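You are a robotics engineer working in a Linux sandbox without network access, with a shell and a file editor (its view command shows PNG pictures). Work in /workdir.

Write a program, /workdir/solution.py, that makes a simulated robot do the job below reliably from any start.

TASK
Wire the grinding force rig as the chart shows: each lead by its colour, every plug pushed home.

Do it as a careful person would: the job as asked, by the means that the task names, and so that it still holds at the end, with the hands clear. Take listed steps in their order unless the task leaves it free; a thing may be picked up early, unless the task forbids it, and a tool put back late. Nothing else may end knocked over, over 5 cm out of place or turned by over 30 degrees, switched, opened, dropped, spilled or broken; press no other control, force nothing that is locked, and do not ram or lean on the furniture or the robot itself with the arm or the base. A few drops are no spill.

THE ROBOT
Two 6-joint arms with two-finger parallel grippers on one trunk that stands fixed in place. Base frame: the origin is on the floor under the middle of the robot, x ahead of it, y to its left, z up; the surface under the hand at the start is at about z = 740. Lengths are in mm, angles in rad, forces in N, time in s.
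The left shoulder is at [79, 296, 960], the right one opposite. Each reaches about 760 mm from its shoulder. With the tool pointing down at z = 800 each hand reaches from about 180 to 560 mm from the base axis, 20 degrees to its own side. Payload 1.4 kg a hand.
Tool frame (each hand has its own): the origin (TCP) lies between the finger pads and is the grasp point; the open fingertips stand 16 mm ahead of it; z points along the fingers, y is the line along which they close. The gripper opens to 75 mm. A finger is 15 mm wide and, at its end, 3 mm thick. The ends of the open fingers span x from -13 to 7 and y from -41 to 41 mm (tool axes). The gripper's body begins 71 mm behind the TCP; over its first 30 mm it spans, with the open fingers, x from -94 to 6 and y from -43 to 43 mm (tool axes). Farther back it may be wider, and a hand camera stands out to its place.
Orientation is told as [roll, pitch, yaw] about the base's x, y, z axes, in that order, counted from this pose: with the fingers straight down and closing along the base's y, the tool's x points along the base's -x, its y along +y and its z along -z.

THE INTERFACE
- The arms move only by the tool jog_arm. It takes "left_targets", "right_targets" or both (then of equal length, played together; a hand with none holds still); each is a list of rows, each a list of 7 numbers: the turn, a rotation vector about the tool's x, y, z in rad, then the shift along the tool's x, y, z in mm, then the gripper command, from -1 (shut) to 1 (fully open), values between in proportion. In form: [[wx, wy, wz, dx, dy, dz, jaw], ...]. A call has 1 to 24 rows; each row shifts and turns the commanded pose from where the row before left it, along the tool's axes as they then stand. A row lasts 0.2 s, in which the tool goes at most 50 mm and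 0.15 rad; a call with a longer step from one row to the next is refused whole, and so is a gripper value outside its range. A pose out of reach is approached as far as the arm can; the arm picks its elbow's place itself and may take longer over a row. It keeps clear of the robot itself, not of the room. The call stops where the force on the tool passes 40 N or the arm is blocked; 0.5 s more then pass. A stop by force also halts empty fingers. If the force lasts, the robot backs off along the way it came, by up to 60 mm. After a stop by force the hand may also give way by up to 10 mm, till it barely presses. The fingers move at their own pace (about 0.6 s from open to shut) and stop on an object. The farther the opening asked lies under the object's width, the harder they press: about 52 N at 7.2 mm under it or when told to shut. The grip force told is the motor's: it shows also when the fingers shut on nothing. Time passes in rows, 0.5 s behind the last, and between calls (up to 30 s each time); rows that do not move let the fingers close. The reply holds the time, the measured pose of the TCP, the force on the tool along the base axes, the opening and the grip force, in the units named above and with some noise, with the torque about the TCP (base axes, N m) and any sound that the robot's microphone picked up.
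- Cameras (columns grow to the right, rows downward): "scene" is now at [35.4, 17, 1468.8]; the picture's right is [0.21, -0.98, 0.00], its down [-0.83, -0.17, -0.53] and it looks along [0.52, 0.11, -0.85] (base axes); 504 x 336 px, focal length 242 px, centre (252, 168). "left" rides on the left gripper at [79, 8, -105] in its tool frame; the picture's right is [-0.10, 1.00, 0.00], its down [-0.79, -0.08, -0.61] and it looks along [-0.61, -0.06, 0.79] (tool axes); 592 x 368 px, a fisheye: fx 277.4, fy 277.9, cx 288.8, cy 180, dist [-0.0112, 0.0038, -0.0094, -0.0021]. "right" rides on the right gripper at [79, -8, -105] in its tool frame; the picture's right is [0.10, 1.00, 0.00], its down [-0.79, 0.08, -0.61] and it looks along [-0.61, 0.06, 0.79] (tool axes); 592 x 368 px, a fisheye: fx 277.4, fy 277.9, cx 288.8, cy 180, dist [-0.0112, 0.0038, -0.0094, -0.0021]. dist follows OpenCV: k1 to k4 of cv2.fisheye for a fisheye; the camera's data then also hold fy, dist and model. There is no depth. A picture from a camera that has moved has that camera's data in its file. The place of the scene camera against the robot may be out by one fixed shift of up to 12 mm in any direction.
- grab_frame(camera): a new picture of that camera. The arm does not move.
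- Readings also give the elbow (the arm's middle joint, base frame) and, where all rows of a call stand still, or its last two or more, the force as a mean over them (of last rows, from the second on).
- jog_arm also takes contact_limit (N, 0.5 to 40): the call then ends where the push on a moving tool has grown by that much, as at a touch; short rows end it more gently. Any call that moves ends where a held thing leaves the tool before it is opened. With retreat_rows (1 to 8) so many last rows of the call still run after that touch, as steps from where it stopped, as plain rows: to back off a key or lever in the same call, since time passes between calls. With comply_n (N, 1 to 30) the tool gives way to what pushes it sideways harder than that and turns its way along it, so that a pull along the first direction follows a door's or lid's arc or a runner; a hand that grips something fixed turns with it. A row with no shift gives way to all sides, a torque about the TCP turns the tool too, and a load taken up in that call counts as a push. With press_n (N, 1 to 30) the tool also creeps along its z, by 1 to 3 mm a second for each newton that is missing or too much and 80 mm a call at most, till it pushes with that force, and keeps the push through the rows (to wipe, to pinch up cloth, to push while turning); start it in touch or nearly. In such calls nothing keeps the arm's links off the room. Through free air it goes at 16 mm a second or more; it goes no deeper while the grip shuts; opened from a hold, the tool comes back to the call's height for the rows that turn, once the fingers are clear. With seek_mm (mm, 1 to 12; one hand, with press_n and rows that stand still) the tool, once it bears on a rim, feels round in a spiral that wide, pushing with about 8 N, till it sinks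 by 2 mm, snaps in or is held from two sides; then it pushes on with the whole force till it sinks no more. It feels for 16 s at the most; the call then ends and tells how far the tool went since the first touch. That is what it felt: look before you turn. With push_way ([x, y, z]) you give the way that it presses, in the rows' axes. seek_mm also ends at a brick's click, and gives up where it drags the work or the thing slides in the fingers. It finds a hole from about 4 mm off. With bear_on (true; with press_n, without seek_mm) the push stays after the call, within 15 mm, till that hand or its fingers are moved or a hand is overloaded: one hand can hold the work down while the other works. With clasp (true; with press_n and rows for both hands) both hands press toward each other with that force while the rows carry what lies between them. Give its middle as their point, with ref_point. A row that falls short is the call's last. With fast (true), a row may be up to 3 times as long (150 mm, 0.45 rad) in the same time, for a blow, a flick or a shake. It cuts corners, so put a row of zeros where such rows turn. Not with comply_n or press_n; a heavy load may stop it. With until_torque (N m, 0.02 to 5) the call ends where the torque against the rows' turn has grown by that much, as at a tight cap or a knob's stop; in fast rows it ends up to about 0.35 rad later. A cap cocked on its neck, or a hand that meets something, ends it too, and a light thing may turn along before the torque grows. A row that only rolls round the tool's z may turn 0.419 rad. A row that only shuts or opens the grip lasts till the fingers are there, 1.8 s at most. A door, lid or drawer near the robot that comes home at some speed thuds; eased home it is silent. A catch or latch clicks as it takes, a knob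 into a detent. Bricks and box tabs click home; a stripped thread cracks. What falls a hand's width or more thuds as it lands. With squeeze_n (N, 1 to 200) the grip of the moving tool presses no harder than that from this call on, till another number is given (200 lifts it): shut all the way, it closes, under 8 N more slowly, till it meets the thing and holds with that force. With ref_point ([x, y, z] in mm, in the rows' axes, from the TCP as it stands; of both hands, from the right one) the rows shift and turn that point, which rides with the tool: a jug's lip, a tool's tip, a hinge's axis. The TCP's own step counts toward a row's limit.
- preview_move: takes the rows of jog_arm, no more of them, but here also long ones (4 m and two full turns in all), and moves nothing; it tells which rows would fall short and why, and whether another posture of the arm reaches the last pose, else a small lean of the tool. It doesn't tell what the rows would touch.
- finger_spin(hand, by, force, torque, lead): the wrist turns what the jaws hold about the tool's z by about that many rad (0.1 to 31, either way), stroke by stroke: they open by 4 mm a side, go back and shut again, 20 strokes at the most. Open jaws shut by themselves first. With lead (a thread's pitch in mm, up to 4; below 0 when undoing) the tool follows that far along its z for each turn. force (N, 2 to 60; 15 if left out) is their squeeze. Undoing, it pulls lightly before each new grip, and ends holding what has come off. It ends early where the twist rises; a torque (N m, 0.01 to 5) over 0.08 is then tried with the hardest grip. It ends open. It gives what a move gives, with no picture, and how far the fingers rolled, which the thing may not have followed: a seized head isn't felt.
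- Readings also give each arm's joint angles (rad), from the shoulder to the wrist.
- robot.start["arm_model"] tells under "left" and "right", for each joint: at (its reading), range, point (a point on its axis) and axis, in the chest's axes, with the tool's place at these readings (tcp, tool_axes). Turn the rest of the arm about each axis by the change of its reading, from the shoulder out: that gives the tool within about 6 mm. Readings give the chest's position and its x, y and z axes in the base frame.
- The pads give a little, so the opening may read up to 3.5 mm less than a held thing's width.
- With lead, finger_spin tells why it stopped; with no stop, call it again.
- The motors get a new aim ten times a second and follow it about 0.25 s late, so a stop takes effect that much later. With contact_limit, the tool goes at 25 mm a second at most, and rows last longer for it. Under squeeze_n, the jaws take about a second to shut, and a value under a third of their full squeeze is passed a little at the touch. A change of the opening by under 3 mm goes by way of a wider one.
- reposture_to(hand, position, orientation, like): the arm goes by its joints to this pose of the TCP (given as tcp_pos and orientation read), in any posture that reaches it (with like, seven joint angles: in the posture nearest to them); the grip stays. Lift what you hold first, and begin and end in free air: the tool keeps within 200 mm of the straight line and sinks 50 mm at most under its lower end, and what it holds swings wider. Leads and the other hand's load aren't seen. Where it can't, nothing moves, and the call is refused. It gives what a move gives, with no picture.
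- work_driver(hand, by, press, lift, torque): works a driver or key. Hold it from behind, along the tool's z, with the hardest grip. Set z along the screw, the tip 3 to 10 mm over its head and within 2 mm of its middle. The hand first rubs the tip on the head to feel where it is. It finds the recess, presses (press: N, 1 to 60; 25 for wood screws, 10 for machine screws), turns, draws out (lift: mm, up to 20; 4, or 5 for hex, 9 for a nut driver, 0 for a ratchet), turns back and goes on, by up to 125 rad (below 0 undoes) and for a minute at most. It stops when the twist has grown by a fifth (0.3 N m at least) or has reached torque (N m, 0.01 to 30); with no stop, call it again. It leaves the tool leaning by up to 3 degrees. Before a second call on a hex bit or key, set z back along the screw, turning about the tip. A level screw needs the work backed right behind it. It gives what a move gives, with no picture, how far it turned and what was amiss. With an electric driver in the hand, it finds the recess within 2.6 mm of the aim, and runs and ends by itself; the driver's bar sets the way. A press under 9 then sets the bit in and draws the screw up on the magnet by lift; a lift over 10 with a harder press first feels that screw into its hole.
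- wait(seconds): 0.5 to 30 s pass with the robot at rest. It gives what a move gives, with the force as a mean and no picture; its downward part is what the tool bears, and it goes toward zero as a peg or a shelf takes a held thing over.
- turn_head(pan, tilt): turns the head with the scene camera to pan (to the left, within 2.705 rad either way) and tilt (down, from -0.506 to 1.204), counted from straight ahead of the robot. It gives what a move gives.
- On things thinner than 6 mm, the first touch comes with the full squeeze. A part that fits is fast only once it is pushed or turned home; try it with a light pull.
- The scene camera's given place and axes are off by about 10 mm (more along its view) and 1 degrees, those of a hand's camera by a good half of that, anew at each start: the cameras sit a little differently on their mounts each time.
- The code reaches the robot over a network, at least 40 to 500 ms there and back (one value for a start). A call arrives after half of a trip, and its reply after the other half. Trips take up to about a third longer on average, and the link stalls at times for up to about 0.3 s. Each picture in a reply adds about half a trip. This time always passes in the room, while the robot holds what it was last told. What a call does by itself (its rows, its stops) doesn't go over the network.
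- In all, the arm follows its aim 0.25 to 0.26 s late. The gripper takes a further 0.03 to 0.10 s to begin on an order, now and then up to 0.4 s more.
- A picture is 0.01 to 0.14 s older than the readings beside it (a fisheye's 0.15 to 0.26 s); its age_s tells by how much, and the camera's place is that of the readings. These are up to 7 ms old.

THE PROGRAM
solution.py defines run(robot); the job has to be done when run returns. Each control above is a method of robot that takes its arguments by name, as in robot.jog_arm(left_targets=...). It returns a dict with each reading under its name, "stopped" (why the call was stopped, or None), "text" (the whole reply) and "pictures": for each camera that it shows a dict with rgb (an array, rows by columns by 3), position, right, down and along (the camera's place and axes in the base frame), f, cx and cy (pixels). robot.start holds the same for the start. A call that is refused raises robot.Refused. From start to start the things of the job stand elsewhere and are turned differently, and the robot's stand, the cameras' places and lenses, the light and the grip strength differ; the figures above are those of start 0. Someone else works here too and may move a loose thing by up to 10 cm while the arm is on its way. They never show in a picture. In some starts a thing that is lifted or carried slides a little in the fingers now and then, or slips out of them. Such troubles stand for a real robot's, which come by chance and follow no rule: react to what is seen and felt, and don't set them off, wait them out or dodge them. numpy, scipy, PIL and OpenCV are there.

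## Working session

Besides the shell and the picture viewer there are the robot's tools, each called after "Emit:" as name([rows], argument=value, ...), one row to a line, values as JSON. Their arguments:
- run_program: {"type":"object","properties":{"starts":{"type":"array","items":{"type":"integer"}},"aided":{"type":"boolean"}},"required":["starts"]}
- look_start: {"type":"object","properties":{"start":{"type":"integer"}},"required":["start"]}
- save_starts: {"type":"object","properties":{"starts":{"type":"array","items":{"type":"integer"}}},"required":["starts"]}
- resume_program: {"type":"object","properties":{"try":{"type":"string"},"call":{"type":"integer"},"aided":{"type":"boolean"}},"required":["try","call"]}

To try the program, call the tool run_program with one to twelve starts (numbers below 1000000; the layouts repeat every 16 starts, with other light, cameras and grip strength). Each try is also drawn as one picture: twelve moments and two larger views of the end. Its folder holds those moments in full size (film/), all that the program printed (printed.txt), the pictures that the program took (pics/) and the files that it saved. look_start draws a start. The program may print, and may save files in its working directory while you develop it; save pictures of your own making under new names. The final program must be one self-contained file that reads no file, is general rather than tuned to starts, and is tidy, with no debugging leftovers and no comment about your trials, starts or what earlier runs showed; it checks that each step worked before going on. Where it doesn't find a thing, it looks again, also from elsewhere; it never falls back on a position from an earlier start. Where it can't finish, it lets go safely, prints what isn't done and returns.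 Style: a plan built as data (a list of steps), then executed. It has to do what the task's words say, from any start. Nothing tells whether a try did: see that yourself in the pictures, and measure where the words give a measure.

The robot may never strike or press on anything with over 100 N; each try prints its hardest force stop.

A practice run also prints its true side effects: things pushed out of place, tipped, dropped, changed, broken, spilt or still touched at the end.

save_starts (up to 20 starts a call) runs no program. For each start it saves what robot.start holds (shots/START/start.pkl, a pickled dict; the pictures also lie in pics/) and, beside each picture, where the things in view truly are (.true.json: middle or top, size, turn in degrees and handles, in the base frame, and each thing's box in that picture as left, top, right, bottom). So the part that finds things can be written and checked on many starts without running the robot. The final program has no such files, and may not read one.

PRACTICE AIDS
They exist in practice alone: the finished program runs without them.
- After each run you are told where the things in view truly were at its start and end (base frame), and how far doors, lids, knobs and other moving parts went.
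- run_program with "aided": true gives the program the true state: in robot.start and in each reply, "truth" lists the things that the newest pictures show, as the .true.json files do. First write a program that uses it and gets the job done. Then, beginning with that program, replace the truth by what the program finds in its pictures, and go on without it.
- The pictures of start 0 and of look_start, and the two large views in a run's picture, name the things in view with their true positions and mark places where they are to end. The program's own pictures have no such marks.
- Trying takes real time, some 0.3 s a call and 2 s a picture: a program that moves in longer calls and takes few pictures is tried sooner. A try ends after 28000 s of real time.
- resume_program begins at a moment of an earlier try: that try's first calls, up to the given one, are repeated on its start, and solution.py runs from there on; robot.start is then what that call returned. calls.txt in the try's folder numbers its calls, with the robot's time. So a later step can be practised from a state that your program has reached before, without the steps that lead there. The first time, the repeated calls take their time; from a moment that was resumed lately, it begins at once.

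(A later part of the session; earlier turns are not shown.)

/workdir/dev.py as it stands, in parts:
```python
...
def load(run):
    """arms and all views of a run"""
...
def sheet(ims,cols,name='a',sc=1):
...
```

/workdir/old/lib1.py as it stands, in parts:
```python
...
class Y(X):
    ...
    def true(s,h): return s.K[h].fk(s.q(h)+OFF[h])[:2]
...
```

```bash
cd /workdir; cat t_tip.py; cat t_two2.py; grep -v "   lag" runs/081_start4/trace.txt | tail -50; cat src/e_log.py
```

```text
from dev import *
from scipy.optimize import fsolve
st=pickle.load(open('/workdir/shots/4/start.pkl','rb'))
rb=Fake(); rb.start=st; rb.n=0; rb.log=[]; rb.extra=[]; rb.out=sys.stdout; job=Job(rb); L=job.arms['left']; rig=job.rig
rig.poses={'force plate':np.array([559.93,355.83,0.58]),'amplifier':np.array([526.45,121.88,-0.01])}
pose=rig.poses['force plate']; corner,along,back=rig.corner('force plate',-1)
spot=on_front(pose,0.0)+45*back+42*UP; hinge=on_front(pose,0.0)+104*back-40*UP
axis=np.cross(UP,back)
def study(rot,tip,F):
    q0=L.solve(spot-rot@tip,rot)
    if q0 is None: return None
    p0,r0=L.chain.forward(q0)[:2]; c0=p0+r0@tip
    lead=L.lead_for(q0,F,tip); cmd=q0+lead; x=np.r_[q0,F]; out=[]
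    for th in (0,0.05,0.1,0.2):
        R=turn(axis*th); c=c0+(R-np.eye(3))@(spot-hinge)
        def f(x):
            p,r=L.chain.forward(x[:6])[:2]
            return np.r_[(cmd-x[:6]-L.lead_for(x[:6],x[6:],tip))*100,p+r@tip-c]
        x=fsolve(f,x); out.append((np.cross(R@(spot-hinge),x[6:])@axis,(R.T@x[6:])@back,(R.T@x[6:])[2]))
    out=np.array(out); pts=np.array([p0+hand_points(0)@r0.T])
    return q0,lead,(out[0,0]-out[1:,0])/[0.05,0.1,0.2],out[2,1:],pts[...,2].min()-TABLE
if __name__=='__main__':
  for pitch,roll,dyaw in product((1.2,1.35,1.5),(0,1.5,-1.5,2.0,-2.0),(-0.2,0,0.2,0.4)):
    rot=attitude(pose[2]+dyaw,pitch)@turn(np.array([0,0,roll]))
    r=study(rot,np.array([0.5,0,16.]),32*back)
    if r and r[4]>3: print(pitch,roll,dyaw,'lead',r[1],'k',r[2].round(),'F@.1',r[3].round(1),'low',round(r[4]),'q',r[0])
from dev import *
st=pickle.load(open('/workdir/shots/4/start.pkl','rb'))
rb=Fake(); rb.start=st; rb.n=0; rb.log=[]; rb.extra=[]; rb.out=sys.stdout; job=Job(rb); R=job.arms['right']; L=job.arms['left']; rig=job.rig
rig.poses={'force plate':np.array([559.93,355.83,0.58]),'amplifier':np.array([526.45,121.88,-0.01])}
pose=rig.poses['force plate']; corner,along,back=rig.corner('force plate',-1)
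spot=on_front(pose,0.0)+45*back+40*UP
def links(arm,q):
    tcp,rot,_,P=arm.chain.forward(q); P=np.vstack([P[2:],tcp+rot@[-44,0,-85],tcp+rot@arm.mount[0]])
    return np.vstack([np.linspace(a,b,6) for a,b in zip(P,P[1:])])
def gap(ql,qr): return np.linalg.norm(links(L,ql)[:,None]-links(R,qr),axis=2).min()
def left(pitch,dyaw,g): 
    rot=attitude(pose[2]+dyaw,pitch); return L.solve(spot-g*unit(back-UP)-rot@FINGERTIP,rot)
def right(a,yaw,p,l=-15,h=24):
    way=-np.cos(a)*back+np.sin(a)*along
    return R.solve(*grasp_pose(corner+40*along+6*UP+(238+l)*way-25*heading(yaw),Grasp(yaw,p,0,26),h))
for name,l,r in (('071 bad31',(1.2,0,45),(-0.3,1.38,0.8,-15,30)),('075 bad19',(1.2,-0.15,45),(-0.2,1.475,0.8)),('076 ok',(1.1,-0.3,36),(-0.2,1.28,0.8)),('080 bad25',(1.2,-0.05,36),(-0.05,1.43,0.65)),('069 ok',(1.2,0,45),(0.3,0.875,0.65,-15,30)),('pv ok',(1.2,0.2,45),(-0.2,1.4,0.8,-10,22))):
    qr=right(*r); print(name,None if qr is None else (round(gap(left(*l),qr)),round(gap(left(*l[:2],0),qr))))
for a in (-0.2,-0.1,-0.05,0,0.1):
    for p in (0.65,0.8,0.95,1.1,1.2):
        o=[]
        for yaw in (0.6,0.8,1.0,1.2,1.4,1.6):
            qs=[right(a,yaw,p,l) for l in (-15,30,80)]
            if all(q is not None for q in qs): o.append((yaw,round(min(gap(left(1.2,0,g),q) for q in qs for g in (0,36)))))
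        print(a,p,o)
left 8 14 [0.38 0.59 0.95 1.09] {'force plate': array([559.73, 355.96,   0.58]), 'amplifier': array([527.11, 121.98,  -0.  ])}
right 10 24 [0.23 0.75 1.01 1.66] {'force plate': array([559.73, 355.96,   0.58]), 'amplifier': array([523.91, 123.48,  -0.01]), 'heat probe': array([ 552.47, -250.9 ,   -0.  ]), 'logger': array([512.44, -85.16,   0.04])}
Plug(centre=array([480.25, 135.91, 746.  ]), yaw=np.float64(-1.7511706104221234), score=np.float32(0.69612944), covered=np.False_)
Pinch(cost=np.float64(23.5), spot=array([480.25, 135.91, 746.  ]), yaw=np.float64(-1.7511706104221234), reach=0.0, grasp=Grasp(yaw=np.float64(1.3904220431676695), pitch=0.65, roll=-0.15, opening=26, floor=740.0))
Pinch(cost=np.float64(46.25), spot=array([484.73, 184.5 , 746.  ]), yaw=np.float64(-1.5707963267948966), reach=49.0, grasp=Grasp(yaw=np.float64(1.5707963267948966), pitch=0.65, roll=-0.3, opening=28, floor=740.0))
Pinch(cost=np.float64(59.75), spot=array([484.73, 196.5 , 746.  ]), yaw=np.float64(-1.5707963267948966), reach=61.0, grasp=Grasp(yaw=np.float64(1.5707963267948966), pitch=0.65, roll=-0.45, opening=28, floor=740.0))
Pinch(cost=np.float64(62.75), spot=array([484.73, 208.5 , 746.  ]), yaw=np.float64(-1.5707963267948966), reach=73.0, grasp=Grasp(yaw=np.float64(1.5707963267948966), pitch=0.65, roll=-0.45, opening=28, floor=740.0))
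way -0.15 [-0.91 -0.42 -0.  ] 238.42245997112957 [328.58 275.42 746.  ] [255.9  241.98 746.  ] Grasp(yaw=np.float64(1.431274413435399), pitch=0.98, roll=0, opening=26, floor=740.0)
   down 0 0 1.7 -2 [-3.5 -4.6  2.3] [ 2.44 -1.73 -8.84] 0.0
   down 0 0 1.6 -2 [-0.6 -0.2  4.6] [ -2.6   -6.79 -12.67] 0.0
width 11.9
call 57
1.2 0 [-0.01  0.67  2.09 -0.82  2.09  0.27]
limits [[-2.58 -1.54  0.74 -1.54  0.03 -2.06]
 [ 3.02  2.06  2.86  1.54  3.11  2.06]] lead [-0.07 -0.08 -0.12 -0.43  0.09  0.  ]
(np.float64(3.859570874975469), np.float64(3.226589176990311)) [-7.1 -3.1  5.4]
[ 4.44 -0.01 -0.74]
  push 5 None [0.28 0.17 1.28] [-6.5 -2.9  1.4] 7.0 22 [([607.0, 389.0, 790.0], -56.0, 1), [337.0, 267.0, 771.0]]
  push 10 None [ 1.49 -0.93  2.3 ] [-9.9 -4.5 -0.3] 10.7 23 [([607.0, 389.0, 791.0], -56.0, 1), [337.0, 267.0, 771.0]]
  push 15 None [ 2.36 -1.46  3.1 ] [-11.3  -7.7  -1. ] 13.7 24 [([607.0, 389.0, 791.0], -56.0, 1), [337.0, 267.0, 771.0]]
  push 19 None [ 3.37 -2.27  4.07] [-13.   -9.4  -1.8] 16.0 25 [([607.0, 389.0, 791.0], -56.0, 1), [337.0, 267.0, 771.0]]
  push 22 None [ 4.13 -2.26  4.39] [-17.1 -10.8  -1. ] 20.2 26 [([607.0, 389.0, 791.0], -56.0, 1), [336.0, 267.0, 771.0]]
  push 24 None [ 4.59 -2.67  4.66] [-17.9 -11.5  -0.4] 21.3 27 [([607.0, 389.0, 791.0], -56.0, 1), [336.0, 267.0, 771.0]]
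  push 26 None [ 4.91 -2.75  5.44] [-22.4 -13.2  -0.3] 26.0 28 [([607.0, 389.0, 791.0], -56.0, 1), [336.0, 267.0, 771.0]]
  push 27.5 None [ 4.98 -2.83  5.59] [-22.7 -13.1  -0.2] 26.2 29 [([607.0, 389.0, 791.0], -56.0, 1), [336.0, 267.0, 771.0]]
  pull 2 push 27.5 22.2 [ 2.2  2.3 -1.2] 11.5 None | [ 5.22 -2.83  5.76] [-21.1 -13.3  -0.8] 30 [([607.0, 389.0, 791.0], -56.0, 2), [317.0, 255.0, 750.0]]
  pull 2 push 27.5 30.9 [ 3.1  3.1 -1.2] 11.5 None | [ 5.32 -2.69  5.8 ] [-22.3 -13.1  -0.2] 31 [([607.0, 389.0, 791.0], -56.0, 2), [311.0, 251.0, 762.0]]
  pull 2 push 27.5 34.2 [ 3.8  4.2 -2.4] 11.5 None | [ 5.44 -2.77  5.85] [-22.3 -13.3  -0.3] 32 [([608.0, 389.0, 791.0], -56.0, 2), [310.0, 248.0, 764.0]]
  pull 2 push 27.5 45.2 [ 2.   2.  -1.7] 11.5 None | [ 5.1  -2.76  6.03] [-23.8 -14.3   1.9] 33 [([607.0, 389.0, 791.0], -55.0, 2), [298.0, 245.0, 760.0]]
  pull 2 push 27.5 48.8 [ 3.8  3.1 -2.5] 11.5 None | [ 5.24 -3.    5.93] [-23.1 -13.9  -0.2] 34 [([607.0, 389.0, 791.0], -55.0, 2), [296.0, 243.0, 765.0]]
  pull 2 push 27.5 50.5 [ 4.3  3.9 -1.4] 11.5 None | [ 5.24 -3.    5.93] [-23.2 -14.1   0.4] 35 [([607.0, 389.0, 791.0], -55.0, 2), [295.0, 241.0, 766.0]]
  pull 4 push 27.5 57.9 [ 4.4  3.2 -1.9] 11.5 None | [ 5.24 -3.01  6.  ] [-23.2 -14.2   1. ] 36 [([607.0, 389.0, 791.0], -55.0, 2), [288.0, 239.0, 762.0]]
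  pull 4 push 27.5 67.1 [ 4.6  4.8 -1.6] 11.5 None | [ 5.24 -3.01  6.  ] [-22.6 -13.7  -0.3] 37 [([607.0, 389.0, 791.0], -55.0, 2), [279.0, 236.0, 761.0]]
  pull 4 push 27.5 75.4 [ 4.3  3.3 -1.8] 11.5 None | [ 5.32 -2.95  6.02] [-22.7 -14.1   0.3] 38 [([607.0, 389.0, 791.0], -55.0, 2), [272.0, 233.0, 762.0]]
  pull 4 push 27.5 91.2 [ 2.3  2.1 -1.6] 11.5 None | [ 5.18 -3.01  5.95] [-23.7 -14.6  -0.9] 39 [([607.0, 389.0, 791.0], -55.0, 2), [256.0, 225.0, 756.0]]
  pull 4 push 27.5 101.8 [ 4.   4.3 -2. ] 11.5 None | [ 5.39 -3.02  5.97] [-23.9 -14.3   0.5] 40 [([607.0, 389.0, 791.0], -55.0, 2), [247.0, 222.0, 761.0]]
   relocate force plate
   moved [0.31 1.07 0.02]
DONE True pose [0.31 1.07 0.02] corner -0.7116088981101154 -0.6492078045586861 pic 44
import pickle, traceback
np.set_printoptions(precision=2,suppress=True,linewidth=200)
class Logged:
    def __init__(s,robot): s._r=robot; s.log=[]; s.extra=[]; s.n=0
    def __getattr__(s,k): return getattr(s._r,k)
    def grab_frame(s,camera):
        r=s._r.grab_frame(camera=camera); s.n+=1
        import inspect
        s.log.append([camera,r.get('truth'),'/'.join(f.function for f in inspect.stack()[2:4])]); return r
    def jog_arm(s,**k):
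        s.n+=1
        if s.n>1000: raise RuntimeError('dev budget')
        return s._r.jog_arm(**k)
    def reposture_to(s,**k): s.n+=1; return s._r.reposture_to(**k)
    def turn_head(s,**k): s.n+=1; return s._r.turn_head(**k)
    def save(s):
        pickle.dump((s.log,{k:v for k,v in s._r.start.items() if k!='pictures'}),open('log.pkl','wb')); pickle.dump(s.extra,open('extra.pkl','wb'))
```

```bash
cd /workdir; sed -n 286,445p src/p6_job.py; cat dev.py
```

```text
        """Where a lead's cable leaves its plugged end, if it has one."""
        for socket in CHART[colour]:
            if socket in self.rig.plugged:
                point, yaw = self.rig.socket(socket)
                return point - 40 * heading(yaw)
        return None

    def find(self, arm, colour):
        """Look from place to place for a loose end of a lead; a hidden plug is guessed from its cable."""
        middle, courses = np.mean([self.rig.socket(socket)[0] for socket in CHART[colour]], 0), []
        for x, aside in SEARCH_PLACES:
            bench = self.look_down(arm, np.array([x, np.clip(middle[1] + aside, -560, 560), LYING_Z]), 250)
            if self.loose[colour]:
                return
            courses += bench.courses(colour)
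        if not courses:
            raise Trouble(f"the {colour} lead is not found")
        course, anchor = max(courses, key=len), self.anchor(colour)
        course = max((course, course[::-1]), key=lambda way: apart(way[-1], middle if anchor is None else anchor))
        yaw = bearing(course[-1] - course[-4])
        self.loose[colour] = [Plug(course[-1] + BOOT_END * heading(yaw), yaw, 0.0)]

    def examine(self, arm, colour, guess):
        """A close look at a plug: the bench round it, and the plug as it lies now.

        That is None if it is gone, and has a score of 0 if the cable ends there but no plug shows.
        """
        for _ in range(3):
            self.forget(colour, guess)
            bench = self.look_down(arm, guess.centre)
            near = [plug for plug in self.plugs_on(bench, colour) if apart(plug.centre, guess.centre) < 160]
            if not near:
                break
            plug = min(near, key=lambda plug: apart(plug.centre, guess.centre) - 150 * min(plug.score, 0.7))
            if apart(plug.centre, guess.centre) < (70 if bench.shows(plug.centre) else 15):
                return bench, plug
            guess = plug
        self.forget(colour, guess)
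        faint = bench.plug_at(colour, guess.centre)
        if faint.score > FAINT and apart(faint.centre, guess.centre) < 10:
            return bench, faint
        onward = bench.cable(colour, guess.centre - BOOT_END * heading(guess.yaw), guess.yaw)
        return bench, guess._replace(score=0.0) if len(bench.tail(colour, guess)) > 8 > len(onward) - 2 else None

    def check_free(self, colour):
        """Look whether a device stands on a lead. Pulling at it would drag the device along, so it is left alone."""
        rig, plugs = self.rig, self.loose[colour][:2]
        line = np.linspace(plugs[0].centre, plugs[1].centre, 60) if len(plugs) == 2 else None
        if line is None or rig.distance(line).min() > 5:
            return
        nearest = line[rig.distance(line).argmin()]
        device, end = min(product(rig.poses, (-1, 1)), key=lambda corner: apart(rig.corner(*corner)[0], nearest))
        corner, along, back = rig.corner(device, end)
        if self.look_down(self.use(side_for(CHART[colour])), corner).runs_under(colour, corner, along, back):
            print(f"The {device} stands on the {colour} lead, which has to be freed by hand.")
            print('PINNED', colour, device, file=self.robot.out) #D
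            self.pinned.add(colour)

    # ------------------------------------------------------------ taking and shifting

    def fits(self, arm, spot, grasp, room=4.0):
        poses = [grasp_pose(spot, grasp, height) for height in (0, 38)]
        return self.clearance(poses, grasp.opening) > room and all(arm.reaches(*pose) for pose in poses)

    def choose_grasp(self, arm, bench, colour, plug, patient):
        """A grasp from which the plug can go straight into its socket, or None."""
        print('   clutter', [bench.clutter(colour, plug.centre, plug.yaw, o, 7, 24) for o in (26, 23, 20)], bench.headroom(colour, bench.tail(colour, plug)[:7]).min(), plug.covered) #D
        if plug.score == 0 or patient and bench.headroom(colour, bench.tail(colour, plug)[:7]).min() < 3:
            return None
        for opening in (26, 23, 20):
            if bench.clutter(colour, plug.centre, plug.yaw, opening, 7, 24) <= (8 if patient else 60):
                for room, roll in product((9, 5), (0, 0.12, -0.12, 0.22, -0.22)):
                    if self.fits(arm, plug.centre, Grasp(plug.yaw, PITCH, roll, opening), room):
                        return Grasp(plug.yaw, PITCH, roll, opening)
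        return None

    def close_on(self, arm, spot, grasp, width):
        """Set the fingertips down on the bench on either side of a spot and shut them on a thing this wide.

        A rolled hand stands on one finger, so it is set down again when they are nearly shut.
        """
        down = attitude(grasp.yaw, 0, grasp.roll) @ UP
        self.gripped.append((spot, grasp))
        arm.go(grasp_pose(spot, grasp, 27), rest=0)

        def lower(opening, *steps):
            p, rot = grasp_pose(spot, grasp._replace(opening=opening))
            return arm.creep(FINGERTIP, p + rot @ FINGERTIP, down, *steps)[0]

        lower(grasp.opening, (20, 14, 8))
        in_air = arm.force
        for opening, gaps in [(grasp.opening, (4, 1))] + [(width + 5, (1,))] * bool(grasp.roll):
            if opening != arm.opening:
                arm.set_opening(opening)
            for gap in (*gaps, -2, -4.5, -7):
                short = lower(opening, (gap,), gap + 3)
                if short > (1.2 if gap < 0 else 3.5) or (in_air - arm.force) @ down > 9:
                    break
            print('   down', 0, 0, round(short + gap, 1), gap, arm.force, arm.command[0] - arm.reading[0], in_air[2]) #D
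            self.touch_height = short + gap
            if self.touch_height > 9:
                arm.go(grasp_pose(spot, grasp, 38), rest=0)
                raise Trouble("the fingers do not get down to the bench")
        arm.set_opening(0.0)

    def take(self, arm, colour, plug, grasp):
        """Pick a plug up by its barrel and return how it sits in the fingers."""
        arm.opening = grasp.opening
        self.travel(arm, grasp_pose(plug.centre, grasp, 38))
        near = Bench(arm.look(), self.rig, plug.centre, 90.0, 0.7).fit_plug(colour, plug.centre, plug.yaw)
        shift, turned = near.centre - plug.centre, wrap(near.yaw - plug.yaw)
        along, aside = shift @ heading(plug.yaw), shift @ rightward(plug.yaw)
        print('   near', round(along, 1), round(aside, 1), round(np.degrees(turned), 1), near.score) #D
        if near.score < 0.35 or abs(along) > 16 or abs(aside) > 8 or abs(turned) > 0.2:
            # The hand's own shadow can hide a plug, so a second look from above is believed.
            if self.misses[colour] == 1:
                raise Trouble(f"the {colour} plug is not seen where it was")
            along = aside = turned = 0.0
        spot = plug.centre + 0.15 * along * heading(plug.yaw) + aside * rightward(plug.yaw)
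        grasp = grasp._replace(yaw=plug.yaw + turned / 2)
        self.close_on(arm, spot, grasp, PLUG_WIDTH)
        p, rot = arm.pose
        level = unit(rot.T @ heading(grasp.yaw) * [1, 0, 1])
        centre = spot + ((p + rot @ FINGERTIP)[2] + 0.5 - TABLE) * UP * (grasp.roll == 0)
        hold = Hold(rot.T @ (centre - p) * [1, 0, 1], np.arctan2(level[2], -level[0]))
        self.check_grip(arm, colour)
        arm.go(grasp_pose(spot, grasp, 40), step=10)
        self.check_grip(arm, colour)
        self.robot.extra.append(('hold', len(self.robot.log), colour, tuple(hold), arm.width)) #D
        return hold.as_seen(arm.look())

    def check_grip(self, arm, colour):
        if abs(arm.width - PLUG_WIDTH) > 1.5:
            raise Trouble(f"the fingers do not hold the {colour} plug's barrel (opening {arm.width} mm)")

    def pinches(self, arm, bench, colour, plug):
        """The ways to pinch a lead's end, by its barrel or its cable; best near the plug but past hanging leads."""
        course = bench.tail(colour, plug)[:int(min(self.lengths[colour] - 130, 190) / 6)]
        crossed = bench.headroom(colour, course) < 3
        parts = [(0, plug.centre, plug.yaw, (26, 22), 7, 24)] if plug.score > 0 else []
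        parts += [(k, course[k], bearing(course[k - 2] - course[k + 2]), (28, 22, 16), 3, 14)
                  for k in range(4, len(course) - 2, 2)]
        for k, spot, yaw, openings, *size in parts:
            reach = BOOT_END + 6 * k if k else 0.0
            cost, opening = min((3 * bench.clutter(colour, spot, yaw, opening, *size) + 2 * (openings[0] - opening),
                                 opening) for opening in openings)
            cost += reach / 4 + 60 * crossed[k:].any() + 30 * sum(apart(spot, old) < 15 for old, _ in self.gripped[-4:])
            for about in (0, np.pi):
                for room, roll, pitch in product((10, 5), (0, 0.15, -0.15, 0.3, -0.3, 0.45, -0.45), (0.0, 0.35, 0.65)):
                    grasp = Grasp(wrap(yaw + about), pitch, roll, opening)
                    if abs(grasp.yaw) < 2.9 and self.fits(arm, spot, grasp, room):
                        yield Pinch(cost + 70 * abs(roll) + 6 * (10 - room) + 20 * pitch, spot, yaw, reach, grasp)
                        break

    def places(self, bench, colour, plug, pinch):
        """Where the plug might be laid free, with the pinch's new spot and its turn; the best first."""
        anchor, steps = self.anchor(colour), np.arange(-210, 211, 15.0)
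        targets = plane_grid(plug.centre, heading(0), rightward(0), steps, steps)
        room = bench.room(bench.others(colour) | ~bench.seen)
        own_room = bench.room(bench.beyond(colour, plug.centre, pinch.reach + 60))
import sys,glob,json,pickle,os,re,time
sys.path.insert(0,'/workdir')
os.environ['OMP_NUM_THREADS']='1';os.environ['OPENBLAS_NUM_THREADS']='1'
import numpy as np,cv2
np.set_printoptions(precision=2,suppress=True,linewidth=200)
for _f in sorted(glob.glob('/workdir/src/p*.py')): exec(compile(open(_f).read(),_f,'exec'))
def loadpic(f):
    p=json.load(open(f[:-4]+'.json')); p['rgb']=cv2.imread(f)[:,:,::-1].copy()
    for k in('position','right','down','along'): p[k]=np.array(p[k])
    return p
class Fake: pass
def load(run):
    """arms and all views of a run"""
    d=f'/workdir/runs/{run}'
    log,st=pickle.load(open(d+'/log.pkl','rb'))
    st=dict(st); st['pictures']={c:loadpic(f'{d}/pics/000_{c}.png') for c in('left','right','scene')}
    rb=Fake(); rb.start=st; arms={s:Arm(rb,s) for s in('left','right')}
    fs=[f for f in sorted(glob.glob(d+'/pics/*.png'),key=lambda f:int(os.path.basename(f).split('_')[0])) if not os.path.basename(f).startswith('000_')]
    views=[]
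    for f,l in zip(fs,log):
        p=loadpic(f); c=l[0]
        if c=='scene': v=View(p)
        else:
            a=arms[c]; rot=camera_axes(p)@a.mount[1].T
            a.pass_through(a.chain.inverse(p['position']-rot@a.mount[0],rot,a.chain.home)[0]); v=View(p,a,a.q,a.slack)
        v.tag=l[2]; v.truth=l[1]; v.file=f; v.cam=c; views.append(v)
    return arms,views
def sheet(ims,cols,name='a',sc=1):
    H=max(i.shape[0] for i in ims);W=max(i.shape[1] for i in ims);o=[]
    for i in ims:
        i=np.clip(i,0,255).astype(np.uint8)
        if i.ndim==2: i=np.dstack([i]*3)
        t=np.zeros((H,W,3),np.uint8); t[:i.shape[0],:i.shape[1]]=i; o.append(t)
    while len(o)%cols: o.append(o[0]*0)
    m=np.vstack([np.hstack(o[i:i+cols]) for i in range(0,len(o),cols)])
    if sc!=1: m=cv2.resize(m,None,fx=sc,fy=sc,interpolation=cv2.INTER_AREA if sc<1 else cv2.INTER_CUBIC)
    cv2.imwrite(f'/workdir/v/{name}.png',m[:,:,::-1])
def up(v): return np.ascontiguousarray((v.rgb[::-1,::-1] if v.arm else v.rgb).clip(0,255)).astype(np.uint8)
def txt(im,s,xy=(2,12),c=(255,255,0),sz=.4): cv2.putText(im,str(s),(int(xy[0]),int(xy[1])),0,sz,c,1,cv2.LINE_AA); return im

def recal(run):
    """arms calibrated offline from the survey views of a run"""
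    arms,V=load(run); ex=[e for e in pickle.load(open(f'/workdir/runs/{run}/extra.pkl','rb')) if e[0] in arms]; rig=Rig(); rig.poses={k:v.copy() for k,v in ex[-1][2].items()}
    for side,_,P in ex:
        a=arms[side]; vs=[v for v in V if v.cam==side and 'look_from' in v.tag]
        for _ in range(2):
            S=[x for v in vs for x in rig.sightings(v) if x.device in rig.poses]
            m=rig.calibrate(a,S,find_fingertips(vs),sorted({x.device for x in S}))
    for v in V: v.update()
    return arms,V,rig
def truth(s):
    T={}
    for f in glob.glob(f'/workdir/shots/{s%16}/pics/*.true.json'):
        for t in json.load(open(f))['things']: T[(t['name'],tuple(t['centre']))]=t
    return list(T.values())
def replay(run,side,survey):
    """a Job with one arm calibrated on these survey pictures of a tidy run; returns job and a picture loader"""
    d=f'/workdir/runs/{run}'
    st=pickle.load(open('/workdir/shots/0/start.pkl','rb'))
    s=int(run.split('start')[1])
    if os.path.exists(f'/workdir/shots/{s}/start.pkl'): st=pickle.load(open(f'/workdir/shots/{s}/start.pkl','rb'))
    rb=Fake(); rb.start=st; rb.n=0; rb.log=[]; rb.extra=[]; rb.out=sys.stdout; job=Job(rb); arm=job.arms[side]; rig=job.rig
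    def pic(n):
        p=loadpic(f'{d}/pics/{n:03d}_{side}.png'); rot=camera_axes(p)@arm.mount[1].T
        arm.pass_through(arm.chain.inverse(p['position']-rot@arm.mount[0],rot,arm.chain.home)[0]); return View(p,arm,arm.q,arm.slack)
    views=[pic(n) for n in survey]
    for v in views:
        for x in rig.sightings(v):
            if x.device not in rig.poses: rig.place_roughly(x)
    for _ in range(2):
        S=[x for v in views for x in rig.sightings(v) if x.device in rig.poses]
        m=rig.calibrate(arm,S,find_fingertips(views),sorted({x.device for x in S}))
    return job,pic
```

```bash
cd /workdir; cat src/p4_rig.py; ls runs/081_start4 runs/081_start4/pics | head -80; python3 t_tip.py
```

```text
# ---------------------------------------------------------------- the rig

Sighting = namedtuple("Sighting", "view device offsets pixels")


def on_front(pose, offsets):
    """Points at socket height on the front of a device whose front's middle is at pose = (x, y, yaw)."""
    return np.array([pose[0], pose[1], SOCKET_Z]) + np.multiply.outer(offsets, rightward(pose[2]))


def off_sight(seen, pose, higher=0.0):
    """How far the sockets of a device in this pose lie off the lines along which they were seen."""
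    return np.cross(on_front(pose, seen.offsets) + higher * UP - seen.view.place, seen.view.rays(seen.pixels))


def box_corners(pose, left, right, near, far, low, high):
    return np.array([[pose[0], pose[1], TABLE] + u * rightward(pose[2]) + v * heading(pose[2]) + w * UP
                     for u in (left, right) for v in (near, far) for w in (low, high)])


def hand_points(opening):
    """Points on the edges of the fingers, the gripper's body, the wrist and the camera, in the tool frame."""
    half = opening / 2
    sections = [(z, front, 5.5, half + thick) for z, front, thick in FINGER]
    sections += [(-60, -80, 5.5, max(half + 32, 46)), (-71, -94, 6, 46), (-101, -94, 6, 46), (-170, -80, -10, 35)]
    table = np.array(sections)[::-1]
    points = []
    for z in np.r_[np.linspace(16, -101, 17), -135, -170]:
        front, rear, side = (np.interp(z, table[:, 0], table[:, k]) for k in (1, 2, 3))
        points += [[x, y, z] for x in np.linspace(front, rear, 5) for y in (-side, 0, side)]
    points += [[x, y, z] for x in (64, 96) for y in (-24, 0, 24) for z in (-125, -90)]
    return np.array(points)


class Rig:
    """Where the devices stand and what is plugged in; their sockets also calibrate the arms."""

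    def __init__(self):
        self.poses = {}
        self.plugged = {}

    def socket(self, socket):
        device, label = socket
        return on_front(self.poses[device], RIG[device].sockets[label]), self.poses[device][2]

    def corner(self, device, end):
        """A device's left (-1) or right (1) front corner on the bench, and the ways along its front and its side."""
        pose = self.poses[device]
        corner = on_front(pose, end * RIG[device].width / 2) * [1, 1, 0] + TABLE * UP
        return corner, -end * rightward(pose[2]), heading(pose[2])

    def sightings(self, view):
        """The rings of this view, sorted to their sockets."""
        rings, found = find_rings(view), []
        for device, box in RIG.items():
            free = np.array([u for label, u in box.sockets.items() if (device, label) not in self.plugged], float)
            pixels = np.array([ring.pixel for ring in rings if ring.device == device])
            if not len(free) or not len(pixels):
                continue
            spots = view.on_plane(pixels, SOCKET_Z * UP, UP)
            order = np.argsort(-spots[:, 1])
            gaps = np.linalg.norm(np.diff(spots[order], axis=0), axis=1)
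            if len(pixels) == len(free) and (abs(gaps / np.diff(free) - 1) < 0.25).all():
                found.append(Sighting(view, device, free, pixels[order]))
            elif device in self.poses:
                expected = on_front(self.poses[device], free)
                spots = view.on_plane(pixels, expected[0], heading(self.poses[device][2]))
                misses = np.linalg.norm(expected[:, None] - spots, axis=2)
                near = misses.min(1) < 12
                if near.any():
                    found.append(Sighting(view, device, free[near], pixels[misses.argmin(1)[near]]))
        return found

    def place_roughly(self, seen):
        spots = seen.view.on_plane(seen.pixels, SOCKET_Z * UP, UP)
        yaw = self.poses[seen.device][2] if seen.device in self.poses else 0.0
        if len(spots) > 1:
            yaw = np.arctan2(*(spots[-1] - spots[0])[:2] * [1, -1])
        middle = spots.mean(0) - seen.offsets.mean() * rightward(yaw)
        self.poses[seen.device] = np.array([middle[0], middle[1], yaw])

    def calibrate(self, arm, sightings, tips, devices):
        """Fit the arm's errors and the devices' poses to all sightings; return each one's misfit in pixels."""
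        joints, slack = np.array([[seen.view.q, seen.view.slack] for seen in sightings]).transpose(1, 0, 2)
        which = np.concatenate([[k] * len(seen.offsets) for k, seen in enumerate(sightings)])
        pixels = np.vstack([seen.pixels for seen in sightings])
        lens, count = sightings[0].view.lens, len(ERROR_USUAL)
        start = np.array([self.poses[device] for device in devices])

        def unpack(x):
            poses = start + x[count:].reshape(-1, 3) * [50, 50, 0.5]
            return ERROR_USUAL + x[:count] * ERROR_SPREAD, dict(zip(devices, poses))

        def misfit(errors, poses):
            places, axes = arm.camera_pose(joints, slack, errors)
            points = np.vstack([on_front(poses[seen.device], seen.offsets) for seen in sightings])
            return lens(np.einsum("ni,nij->nj", points - places[which], axes[which])) - pixels

        def residuals(x, outlier):
            errors, poses = unpack(x)
            rings = misfit(errors, poses).ravel()
            place, axes = arm.camera_mount(errors)
            fingers = [lens((point - place) @ axes) - pixel for point, pixel in tips]
            return np.r_[rings / 0.3 / (1 + (rings / outlier) ** 2) ** 0.33, np.ravel(fingers) / 0.3, x]

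        x = np.r_[(arm.errors - ERROR_USUAL) / ERROR_SPREAD, np.zeros(start.size)]
        for outlier in (5.0, 0.8):
            x = least_squares(residuals, x, args=(outlier,), max_nfev=25, ftol=1e-4).x
        arm.errors, poses = unpack(x)
        self.poses.update(poses)
        for seen in sightings:
            seen.view.update()
        off = np.linalg.norm(misfit(arm.errors, poses), axis=1)
        return np.array([np.median(off[which == k]) for k in range(len(sightings))])

    def face(self, sightings):
        """Turn a device about its one free socket till its front looks the same in all these sightings of it."""
        device, offset = sightings[0].device, sightings[0].offsets[0]
        box, ring = RIG[device], on_front(self.poses[device], offset)
        across, up = np.arange(4 - box.width / 2, box.width / 2 - 4) - offset, np.arange(-36, 26)
        images = [(np.log(seen.view.rgb.mean(-1) + 15), cv2.dilate(seen.view.fingers(), np.ones((9, 9))))
                  for seen in sightings]

        def likeness(yaw):
            fronts = []
            for (view, _, _, pixels), (grey, fingers) in zip(sightings, images):
                points = plane_grid(view.on_plane(pixels[0], ring, heading(yaw)), rightward(yaw), UP, across, up)
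                front = view.sample(points, grey)
                detail = np.clip(cv2.GaussianBlur(front, (0, 0), 1) - cv2.GaussianBlur(front, (0, 0), 3), -0.15, 0.15)
                fronts.append(unit((detail * (view.shows(points) & (view.sample(points, fingers) < 0.5))).ravel()))
            return sum(a @ b for a, b in combinations(fronts, 2))

        yaw = max(np.linspace(-0.9, 0.9, 73), key=likeness)
        self.poses[device] = np.r_[(ring - offset * rightward(yaw))[:2], yaw]

    def misplaced(self, seen):
        """How far these rings are from where their device is thought to stand."""
        return np.linalg.norm(off_sight(seen, self.poses[seen.device]), axis=1).max()

    def follow(self, sightings, spread=(2.0, 2.0, 0.02)):
        """Bring a device's pose up to date from new sightings of it."""
        before = self.poses[sightings[0].device]

        def residuals(x):
            off = np.vstack([off_sight(seen, x[:3], x[3]) for seen in sightings])
            return np.r_[off.ravel() / 0.3, (x[:3] - before) / spread, x[3] / 0.9]

        self.poses[sightings[0].device] = least_squares(residuals, np.r_[before, 0]).x[:3]

    def solids(self):
        """Everything to keep clear of, as (pose, left, right, near, far, low, high)."""
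        solids = [(pose, -RIG[name].width / 2, RIG[name].width / 2, 0, RIG[name].depth, 0, RIG[name].height)
                  for name, pose in self.poses.items()]
        if "heat probe" in self.poses:
            solids.append((self.poses["heat probe"], -45, 45, 30, 60, 70, 127))
        for device, label in self.plugged:
            offset = RIG[device].sockets[label]
            solids.append((self.poses[device], offset - 7, offset + 7, -45, 0, 32, 47))
        return solids

    def distance(self, points):
        """How far each point is from the nearest solid or the space under it; below zero inside."""
        nearest = np.full(points.shape[:-1], 1000.0)
        for pose, left, right, near, far, _, high in self.solids():
            local = points - [pose[0], pose[1], TABLE]
            u, v = local @ rightward(pose[2]), local @ heading(pose[2])
            out = np.stack([np.maximum(left - u, u - right), np.maximum(near - v, v - far), local[..., 2] - high], -1)
            nearest = np.minimum(nearest, np.linalg.norm(np.maximum(out, 0), axis=-1) + np.minimum(out.max(-1), 0))
        return nearest

    def hidden(self, view):
        """Mask of the pixels that the solids cover."""
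        mask = np.zeros(view.rgb.shape[:2], np.float32)
        shares = np.linspace(0, 1, 5)[:, None, None, None]
        for solid in self.solids():
            corners = box_corners(*solid)
            points = (corners * shares + corners[:, None] * (1 - shares)).reshape(-1, 3)
            points = points[unit(points - view.place) @ view.axes[:, 2] > 0.2]
            if len(points) > 2:
                fill_hull(mask, view.pixels(points))
        return mask

runs/081_start4:
calls.txt
extra.pkl
film
film.png
log.pkl
pics
printed.txt
solution.py
trace.txt

runs/081_start4/pics:
000_left.json
000_left.png
000_right.json
000_right.png
000_scene.json
000_scene.png
004_left.json
004_left.png
006_left.json
006_left.png
009_left.json
009_left.png
011_left.json
011_left.png
014_left.json
014_left.png
017_left.json
017_left.png
019_left.json
019_left.png
022_left.json
022_left.png
026_right.json
026_right.png
029_right.json
029_right.png
031_right.json
031_right.png
034_right.json
034_right.png
036_right.json
036_right.png
039_right.json
039_right.png
041_right.json
041_right.png
044_right.json
044_right.png
046_right.json
046_right.png
049_right.json
049_right.png
051_right.json
051_right.png
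054_right.json
054_right.png
072_right.json
072_right.png
083_left.json
083_left.png
085_left.json
085_left.png
087_left.json
087_left.png
089_left.json
089_left.png
091_left.json
091_left.png
094_left.json
094_left.png
096_left.json
096_left.png
098_left.json
098_left.png
100_left.json
100_left.png
102_left.json
102_left.png
1.2 0 -0.2 lead [-0.09 -0.05 -0.12 -0.37  0.15 -0.03] k [2304. 3136. 4924.] F@.1 [23.5  6.5] low 30 q [-0.06  0.69  2.11 -0.84  1.87  0.12]
1.2 0 0 lead [-0.09 -0.05 -0.11 -0.36  0.08  0.  ] k [1784. 2457. 3909.] F@.1 [24.9  5.7] low 30 q [ 0.01  0.71  2.03 -0.75  2.12  0.24]
1.2 0 0.2 lead [-0.09 -0.04 -0.11 -0.37  0.02  0.03] k [1137. 1635. 2701.] F@.1 [26.5  4.9] low 30 q [ 0.06  0.75  1.91 -0.57  2.34  0.39]
1.2 0 0.4 lead [-0.09 -0.04 -0.1  -0.38 -0.01  0.06] k [ 643. 1018. 1799.] F@.1 [27.7  4.3] low 30 q [ 0.1   0.8   1.74 -0.29  2.54  0.6 ]
1.2 1.5 -0.2 lead [-0.09 -0.04 -0.1  -0.25  0.02 -0.05] k [2992. 3653. 5038.] F@.1 [23.9  5.1] low 67 q [ 0.06  0.82  2.08 -0.93  1.98 -1.33]
1.2 1.5 0 lead [-0.09 -0.04 -0.1  -0.25 -0.07 -0.05] k [2033. 2503. 3488.] F@.1 [25.9  4.3] low 67 q [ 0.12  0.86  1.94 -0.77  2.21 -1.21]
1.2 1.5 0.2 lead [-0.09 -0.04 -0.09 -0.26 -0.13 -0.05] k [1474. 1808. 2489.] F@.1 [27.2  3.7] low 67 q [ 0.15  0.91  1.76 -0.54  2.42 -1.04]
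1.2 1.5 0.4 lead [-0.09 -0.04 -0.08 -0.28 -0.15 -0.04] k [1330. 1598. 2118.] F@.1 [27.7  3.3] low 67 q [ 0.17  1.    1.51 -0.19  2.59 -0.81]
1.2 -1.5 -0.2 lead [-0.09 -0.05 -0.12 -0.27  0.26  0.05] k [3611. 4528. 6443.] F@.1 [21.9  6.4] low 67 q [-0.16  0.78  2.21 -1.05  1.78  1.58]
1.2 -1.5 0 lead [-0.09 -0.05 -0.11 -0.27  0.17  0.05] k [4070. 4977. 6852.] F@.1 [21.3  6.4] low 67 q [-0.07  0.77  2.19 -0.99  2.05  1.7 ]
1.2 -1.5 0.2 lead [-0.09 -0.05 -0.11 -0.27  0.09  0.05] k [3327. 4093. 5695.] F@.1 [22.9  5.7] low 67 q [ 0.02  0.78  2.12 -0.83  2.3   1.86]
1.2 2.0 -0.2 lead [-0.09 -0.04 -0.1  -0.19  0.02 -0.03] k [3582. 4246. 5622.] F@.1 [23.4  4.8] low 37 q [ 0.06  0.88  2.1  -1.01  1.98 -1.83]
1.2 2.0 0 lead [-0.09 -0.04 -0.09 -0.2  -0.07 -0.05] k [2458. 2935. 3926.] F@.1 [25.5  4.1] low 37 q [ 0.12  0.91  1.97 -0.85  2.22 -1.7 ]
1.2 2.0 0.2 lead [-0.09 -0.04 -0.09 -0.21 -0.14 -0.06] k [1766. 2096. 2768.] F@.1 [27.   3.5] low 38 q [ 0.16  0.96  1.79 -0.6   2.43 -1.54]
1.2 2.0 0.4 lead [-0.09 -0.04 -0.08 -0.23 -0.17 -0.07] k [1608. 1864. 2357.] F@.1 [27.5  3.1] low 38 q [ 0.19  1.03  1.54 -0.24  2.6  -1.3 ]
1.35 0 -0.2 lead [-0.09 -0.05 -0.11 -0.27  0.13 -0.03] k [3959. 4844. 6681.] F@.1 [21.6  6.3] low 10 q [-0.05  0.78  2.17 -1.16  1.9   0.08]
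1.35 0 0 lead [-0.09 -0.05 -0.11 -0.26  0.04  0.  ] k [3108. 3832. 5358.] F@.1 [23.4  5.4] low 10 q [ 0.03  0.79  2.1  -1.07  2.16  0.15]
1.35 0 0.2 lead [-0.09 -0.04 -0.1  -0.26 -0.05  0.03] k [2059. 2580. 3687.] F@.1 [25.6  4.6] low 11 q [ 0.09  0.82  1.98 -0.92  2.41  0.25]
1.35 0 0.4 lead [-0.09 -0.04 -0.09 -0.28 -0.11  0.06] k [1351. 1712. 2465.] F@.1 [27.1  3.9] low 11 q [ 0.13  0.87  1.82 -0.66  2.64  0.42]
1.35 1.5 -0.2 lead [-0.09 -0.04 -0.09 -0.15 -0.01 -0.03] k [3766. 4395. 5686.] F@.1 [23.5  4.4] low 53 q [ 0.07  0.94  2.09 -1.23  2.01 -1.4 ]
1.35 1.5 0 lead [-0.09 -0.04 -0.09 -0.15 -0.11 -0.03] k [2542. 2996. 3941.] F@.1 [25.6  3.8] low 53 q [ 0.13  0.96  1.96 -1.08  2.26 -1.31]
1.35 1.5 0.2 lead [-0.09 -0.04 -0.08 -0.16 -0.2  -0.03] k [1714. 2016. 2642.] F@.1 [27.2  3.2] low 53 q [ 0.17  1.01  1.8  -0.88  2.49 -1.2 ]
1.35 1.5 0.4 lead [-0.09 -0.04 -0.08 -0.18 -0.26 -0.02] k [1444. 1649. 2060.] F@.1 [28.   2.8] low 54 q [ 0.19  1.07  1.57 -0.56  2.69 -1.02]
1.35 -1.5 -0.2 lead [-0.09 -0.05 -0.11 -0.16  0.26  0.03] k [4378. 5196. 6872.] F@.1 [21.9  5.3] low 53 q [-0.16  0.91  2.23 -1.35  1.79  1.55]
1.35 -1.5 0 lead [-0.09 -0.05 -0.1  -0.16  0.15  0.03] k [4902. 5712. 7353.] F@.1 [21.3  5.2] low 53 q [-0.06  0.9   2.21 -1.3   2.08  1.63]
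1.35 -1.5 0.2 lead [-0.09 -0.05 -0.1  -0.17  0.05  0.03] k [4198. 4903. 6348.] F@.1 [22.6  4.8] low 53 q [ 0.03  0.91  2.14 -1.17  2.36  1.73]
1.35 -1.5 0.4 lead [-0.09 -0.04 -0.09 -0.18 -0.05  0.03] k [2920. 3452. 4553.] F@.1 [24.8  4.2] low 54 q [ 0.1   0.91  2.02 -0.93  2.61  1.89]
1.35 2.0 -0.2 lead [-0.09 -0.04 -0.09 -0.09 -0.   -0.01] k [4162. 4761. 5973.] F@.1 [23.3  4. ] low 21 q [ 0.06  1.01  2.09 -1.3   2.   -1.9 ]
1.35 2.0 0 lead [-0.09 -0.04 -0.08 -0.1  -0.11 -0.03] k [2873. 3320. 4241.] F@.1 [25.4  3.5] low 21 q [ 0.13  1.03  1.97 -1.15  2.26 -1.81]
1.35 2.0 0.2 lead [-0.09 -0.04 -0.08 -0.11 -0.21 -0.04] k [1914. 2212. 2828.] F@.1 [27.1  3. ] low 22 q [ 0.17  1.07  1.8  -0.94  2.49 -1.7 ]
1.35 2.0 0.4 lead [-0.09 -0.04 -0.07 -0.13 -0.28 -0.05] k [1558. 1754. 2148.] F@.1 [28.   2.6] low 22 q [ 0.2   1.12  1.58 -0.62  2.69 -1.52]
1.5 1.5 0 lead [-0.09 -0.04 -0.08 -0.05 -0.14 -0.01] k [2900. 3328. 4201.] F@.1 [25.6  3.3] low 40 q [ 0.14  1.1   1.93 -1.38  2.29 -1.44]
1.5 1.5 0.2 lead [-0.09 -0.04 -0.07 -0.05 -0.25 -0.01] k [1787. 2080. 2691.] F@.1 [27.4  2.9] low 40 q [ 0.18  1.14  1.77 -1.23  2.53 -1.4 ]
1.5 1.5 0.4 lead [-0.09 -0.04 -0.07 -0.06 -0.35 -0.  ] k [1135. 1315. 1699.] F@.1 [28.6  2.5] low 41 q [ 0.2   1.2   1.57 -1.03  2.74 -1.33]
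1.5 -1.5 0.4 lead [-0.09 -0.04 -0.08 -0.06 -0.09  0.01] k [3378. 3860. 4837.] F@.1 [24.8  3.5] low 41 q [ 0.11  1.07  1.99 -1.35  2.66  1.64]
1.5 2.0 0 lead [-0.09 -0.04 -0.07  0.   -0.13 -0.01] k [3171. 3580. 4400.] F@.1 [25.5  3. ] low 7 q [ 0.13  1.18  1.91 -1.43  2.28 -1.94]
1.5 2.0 0.2 lead [-0.09 -0.04 -0.07 -0.   -0.24 -0.02] k [1988. 2280. 2883.] F@.1 [27.2  2.8] low 7 q [ 0.18  1.21  1.75 -1.28  2.52 -1.9 ]
1.5 2.0 0.4 lead [-0.09 -0.04 -0.06 -0.01 -0.35 -0.03] k [1231. 1414. 1802.] F@.1 [28.5  2.4] low 7 q [ 0.2   1.26  1.55 -1.07  2.74 -1.83]
```

```bash
cd /workdir; cat > t_v.py <<'E'
from dev import *
fs=['runs/081_start4/pics/%s.png'%n for n in ('000_scene','009_left','011_left','014_left','083_left','102_left')]
ims=[cv2.imread(f)[:,:,::-1] for f in fs]; ims=[i if k==0 else i[::-1,::-1] for k,i in enumerate(ims)]
sheet(ims,2,sc=1.3)
E
python3 t_v.py; python3 - <<'E'
import json,glob
for f in glob.glob('/workdir/shots/4/pics/*scene*.true.json'):
    for t in json.load(open(f))['things']:
        if 'plate' in t['name'] or 'red' in t['name'] or 'ampl' in t['name']: print(t)
E
```

```text
{'name': 'red lead', 'centre': [523.0, 335.0, 742.0], 'corners': [[560.0, 514.0, 746.0], [486.0, 157.0, 746.0], [486.0, 157.0, 746.0], [560.0, 514.0, 746.0]], 'top_z': 746.0, 'box': [213, 134, 256, 159]}
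{'name': 'red plug', 'centre': [565.0, 536.0, 746.0], 'size': [14.0, 14.0, 50.0], 'yaw': -11.0, 'tilt': 90, 'foot_top_z': [737.0, 756.0]}
{'name': 'red plug', 'centre': [481.0, 135.0, 746.0], 'size': [14.0, 14.0, 50.0], 'yaw': -12.0, 'tilt': 90, 'foot_top_z': [737.0, 756.0], 'box': [256, 158, 267, 164]}
```

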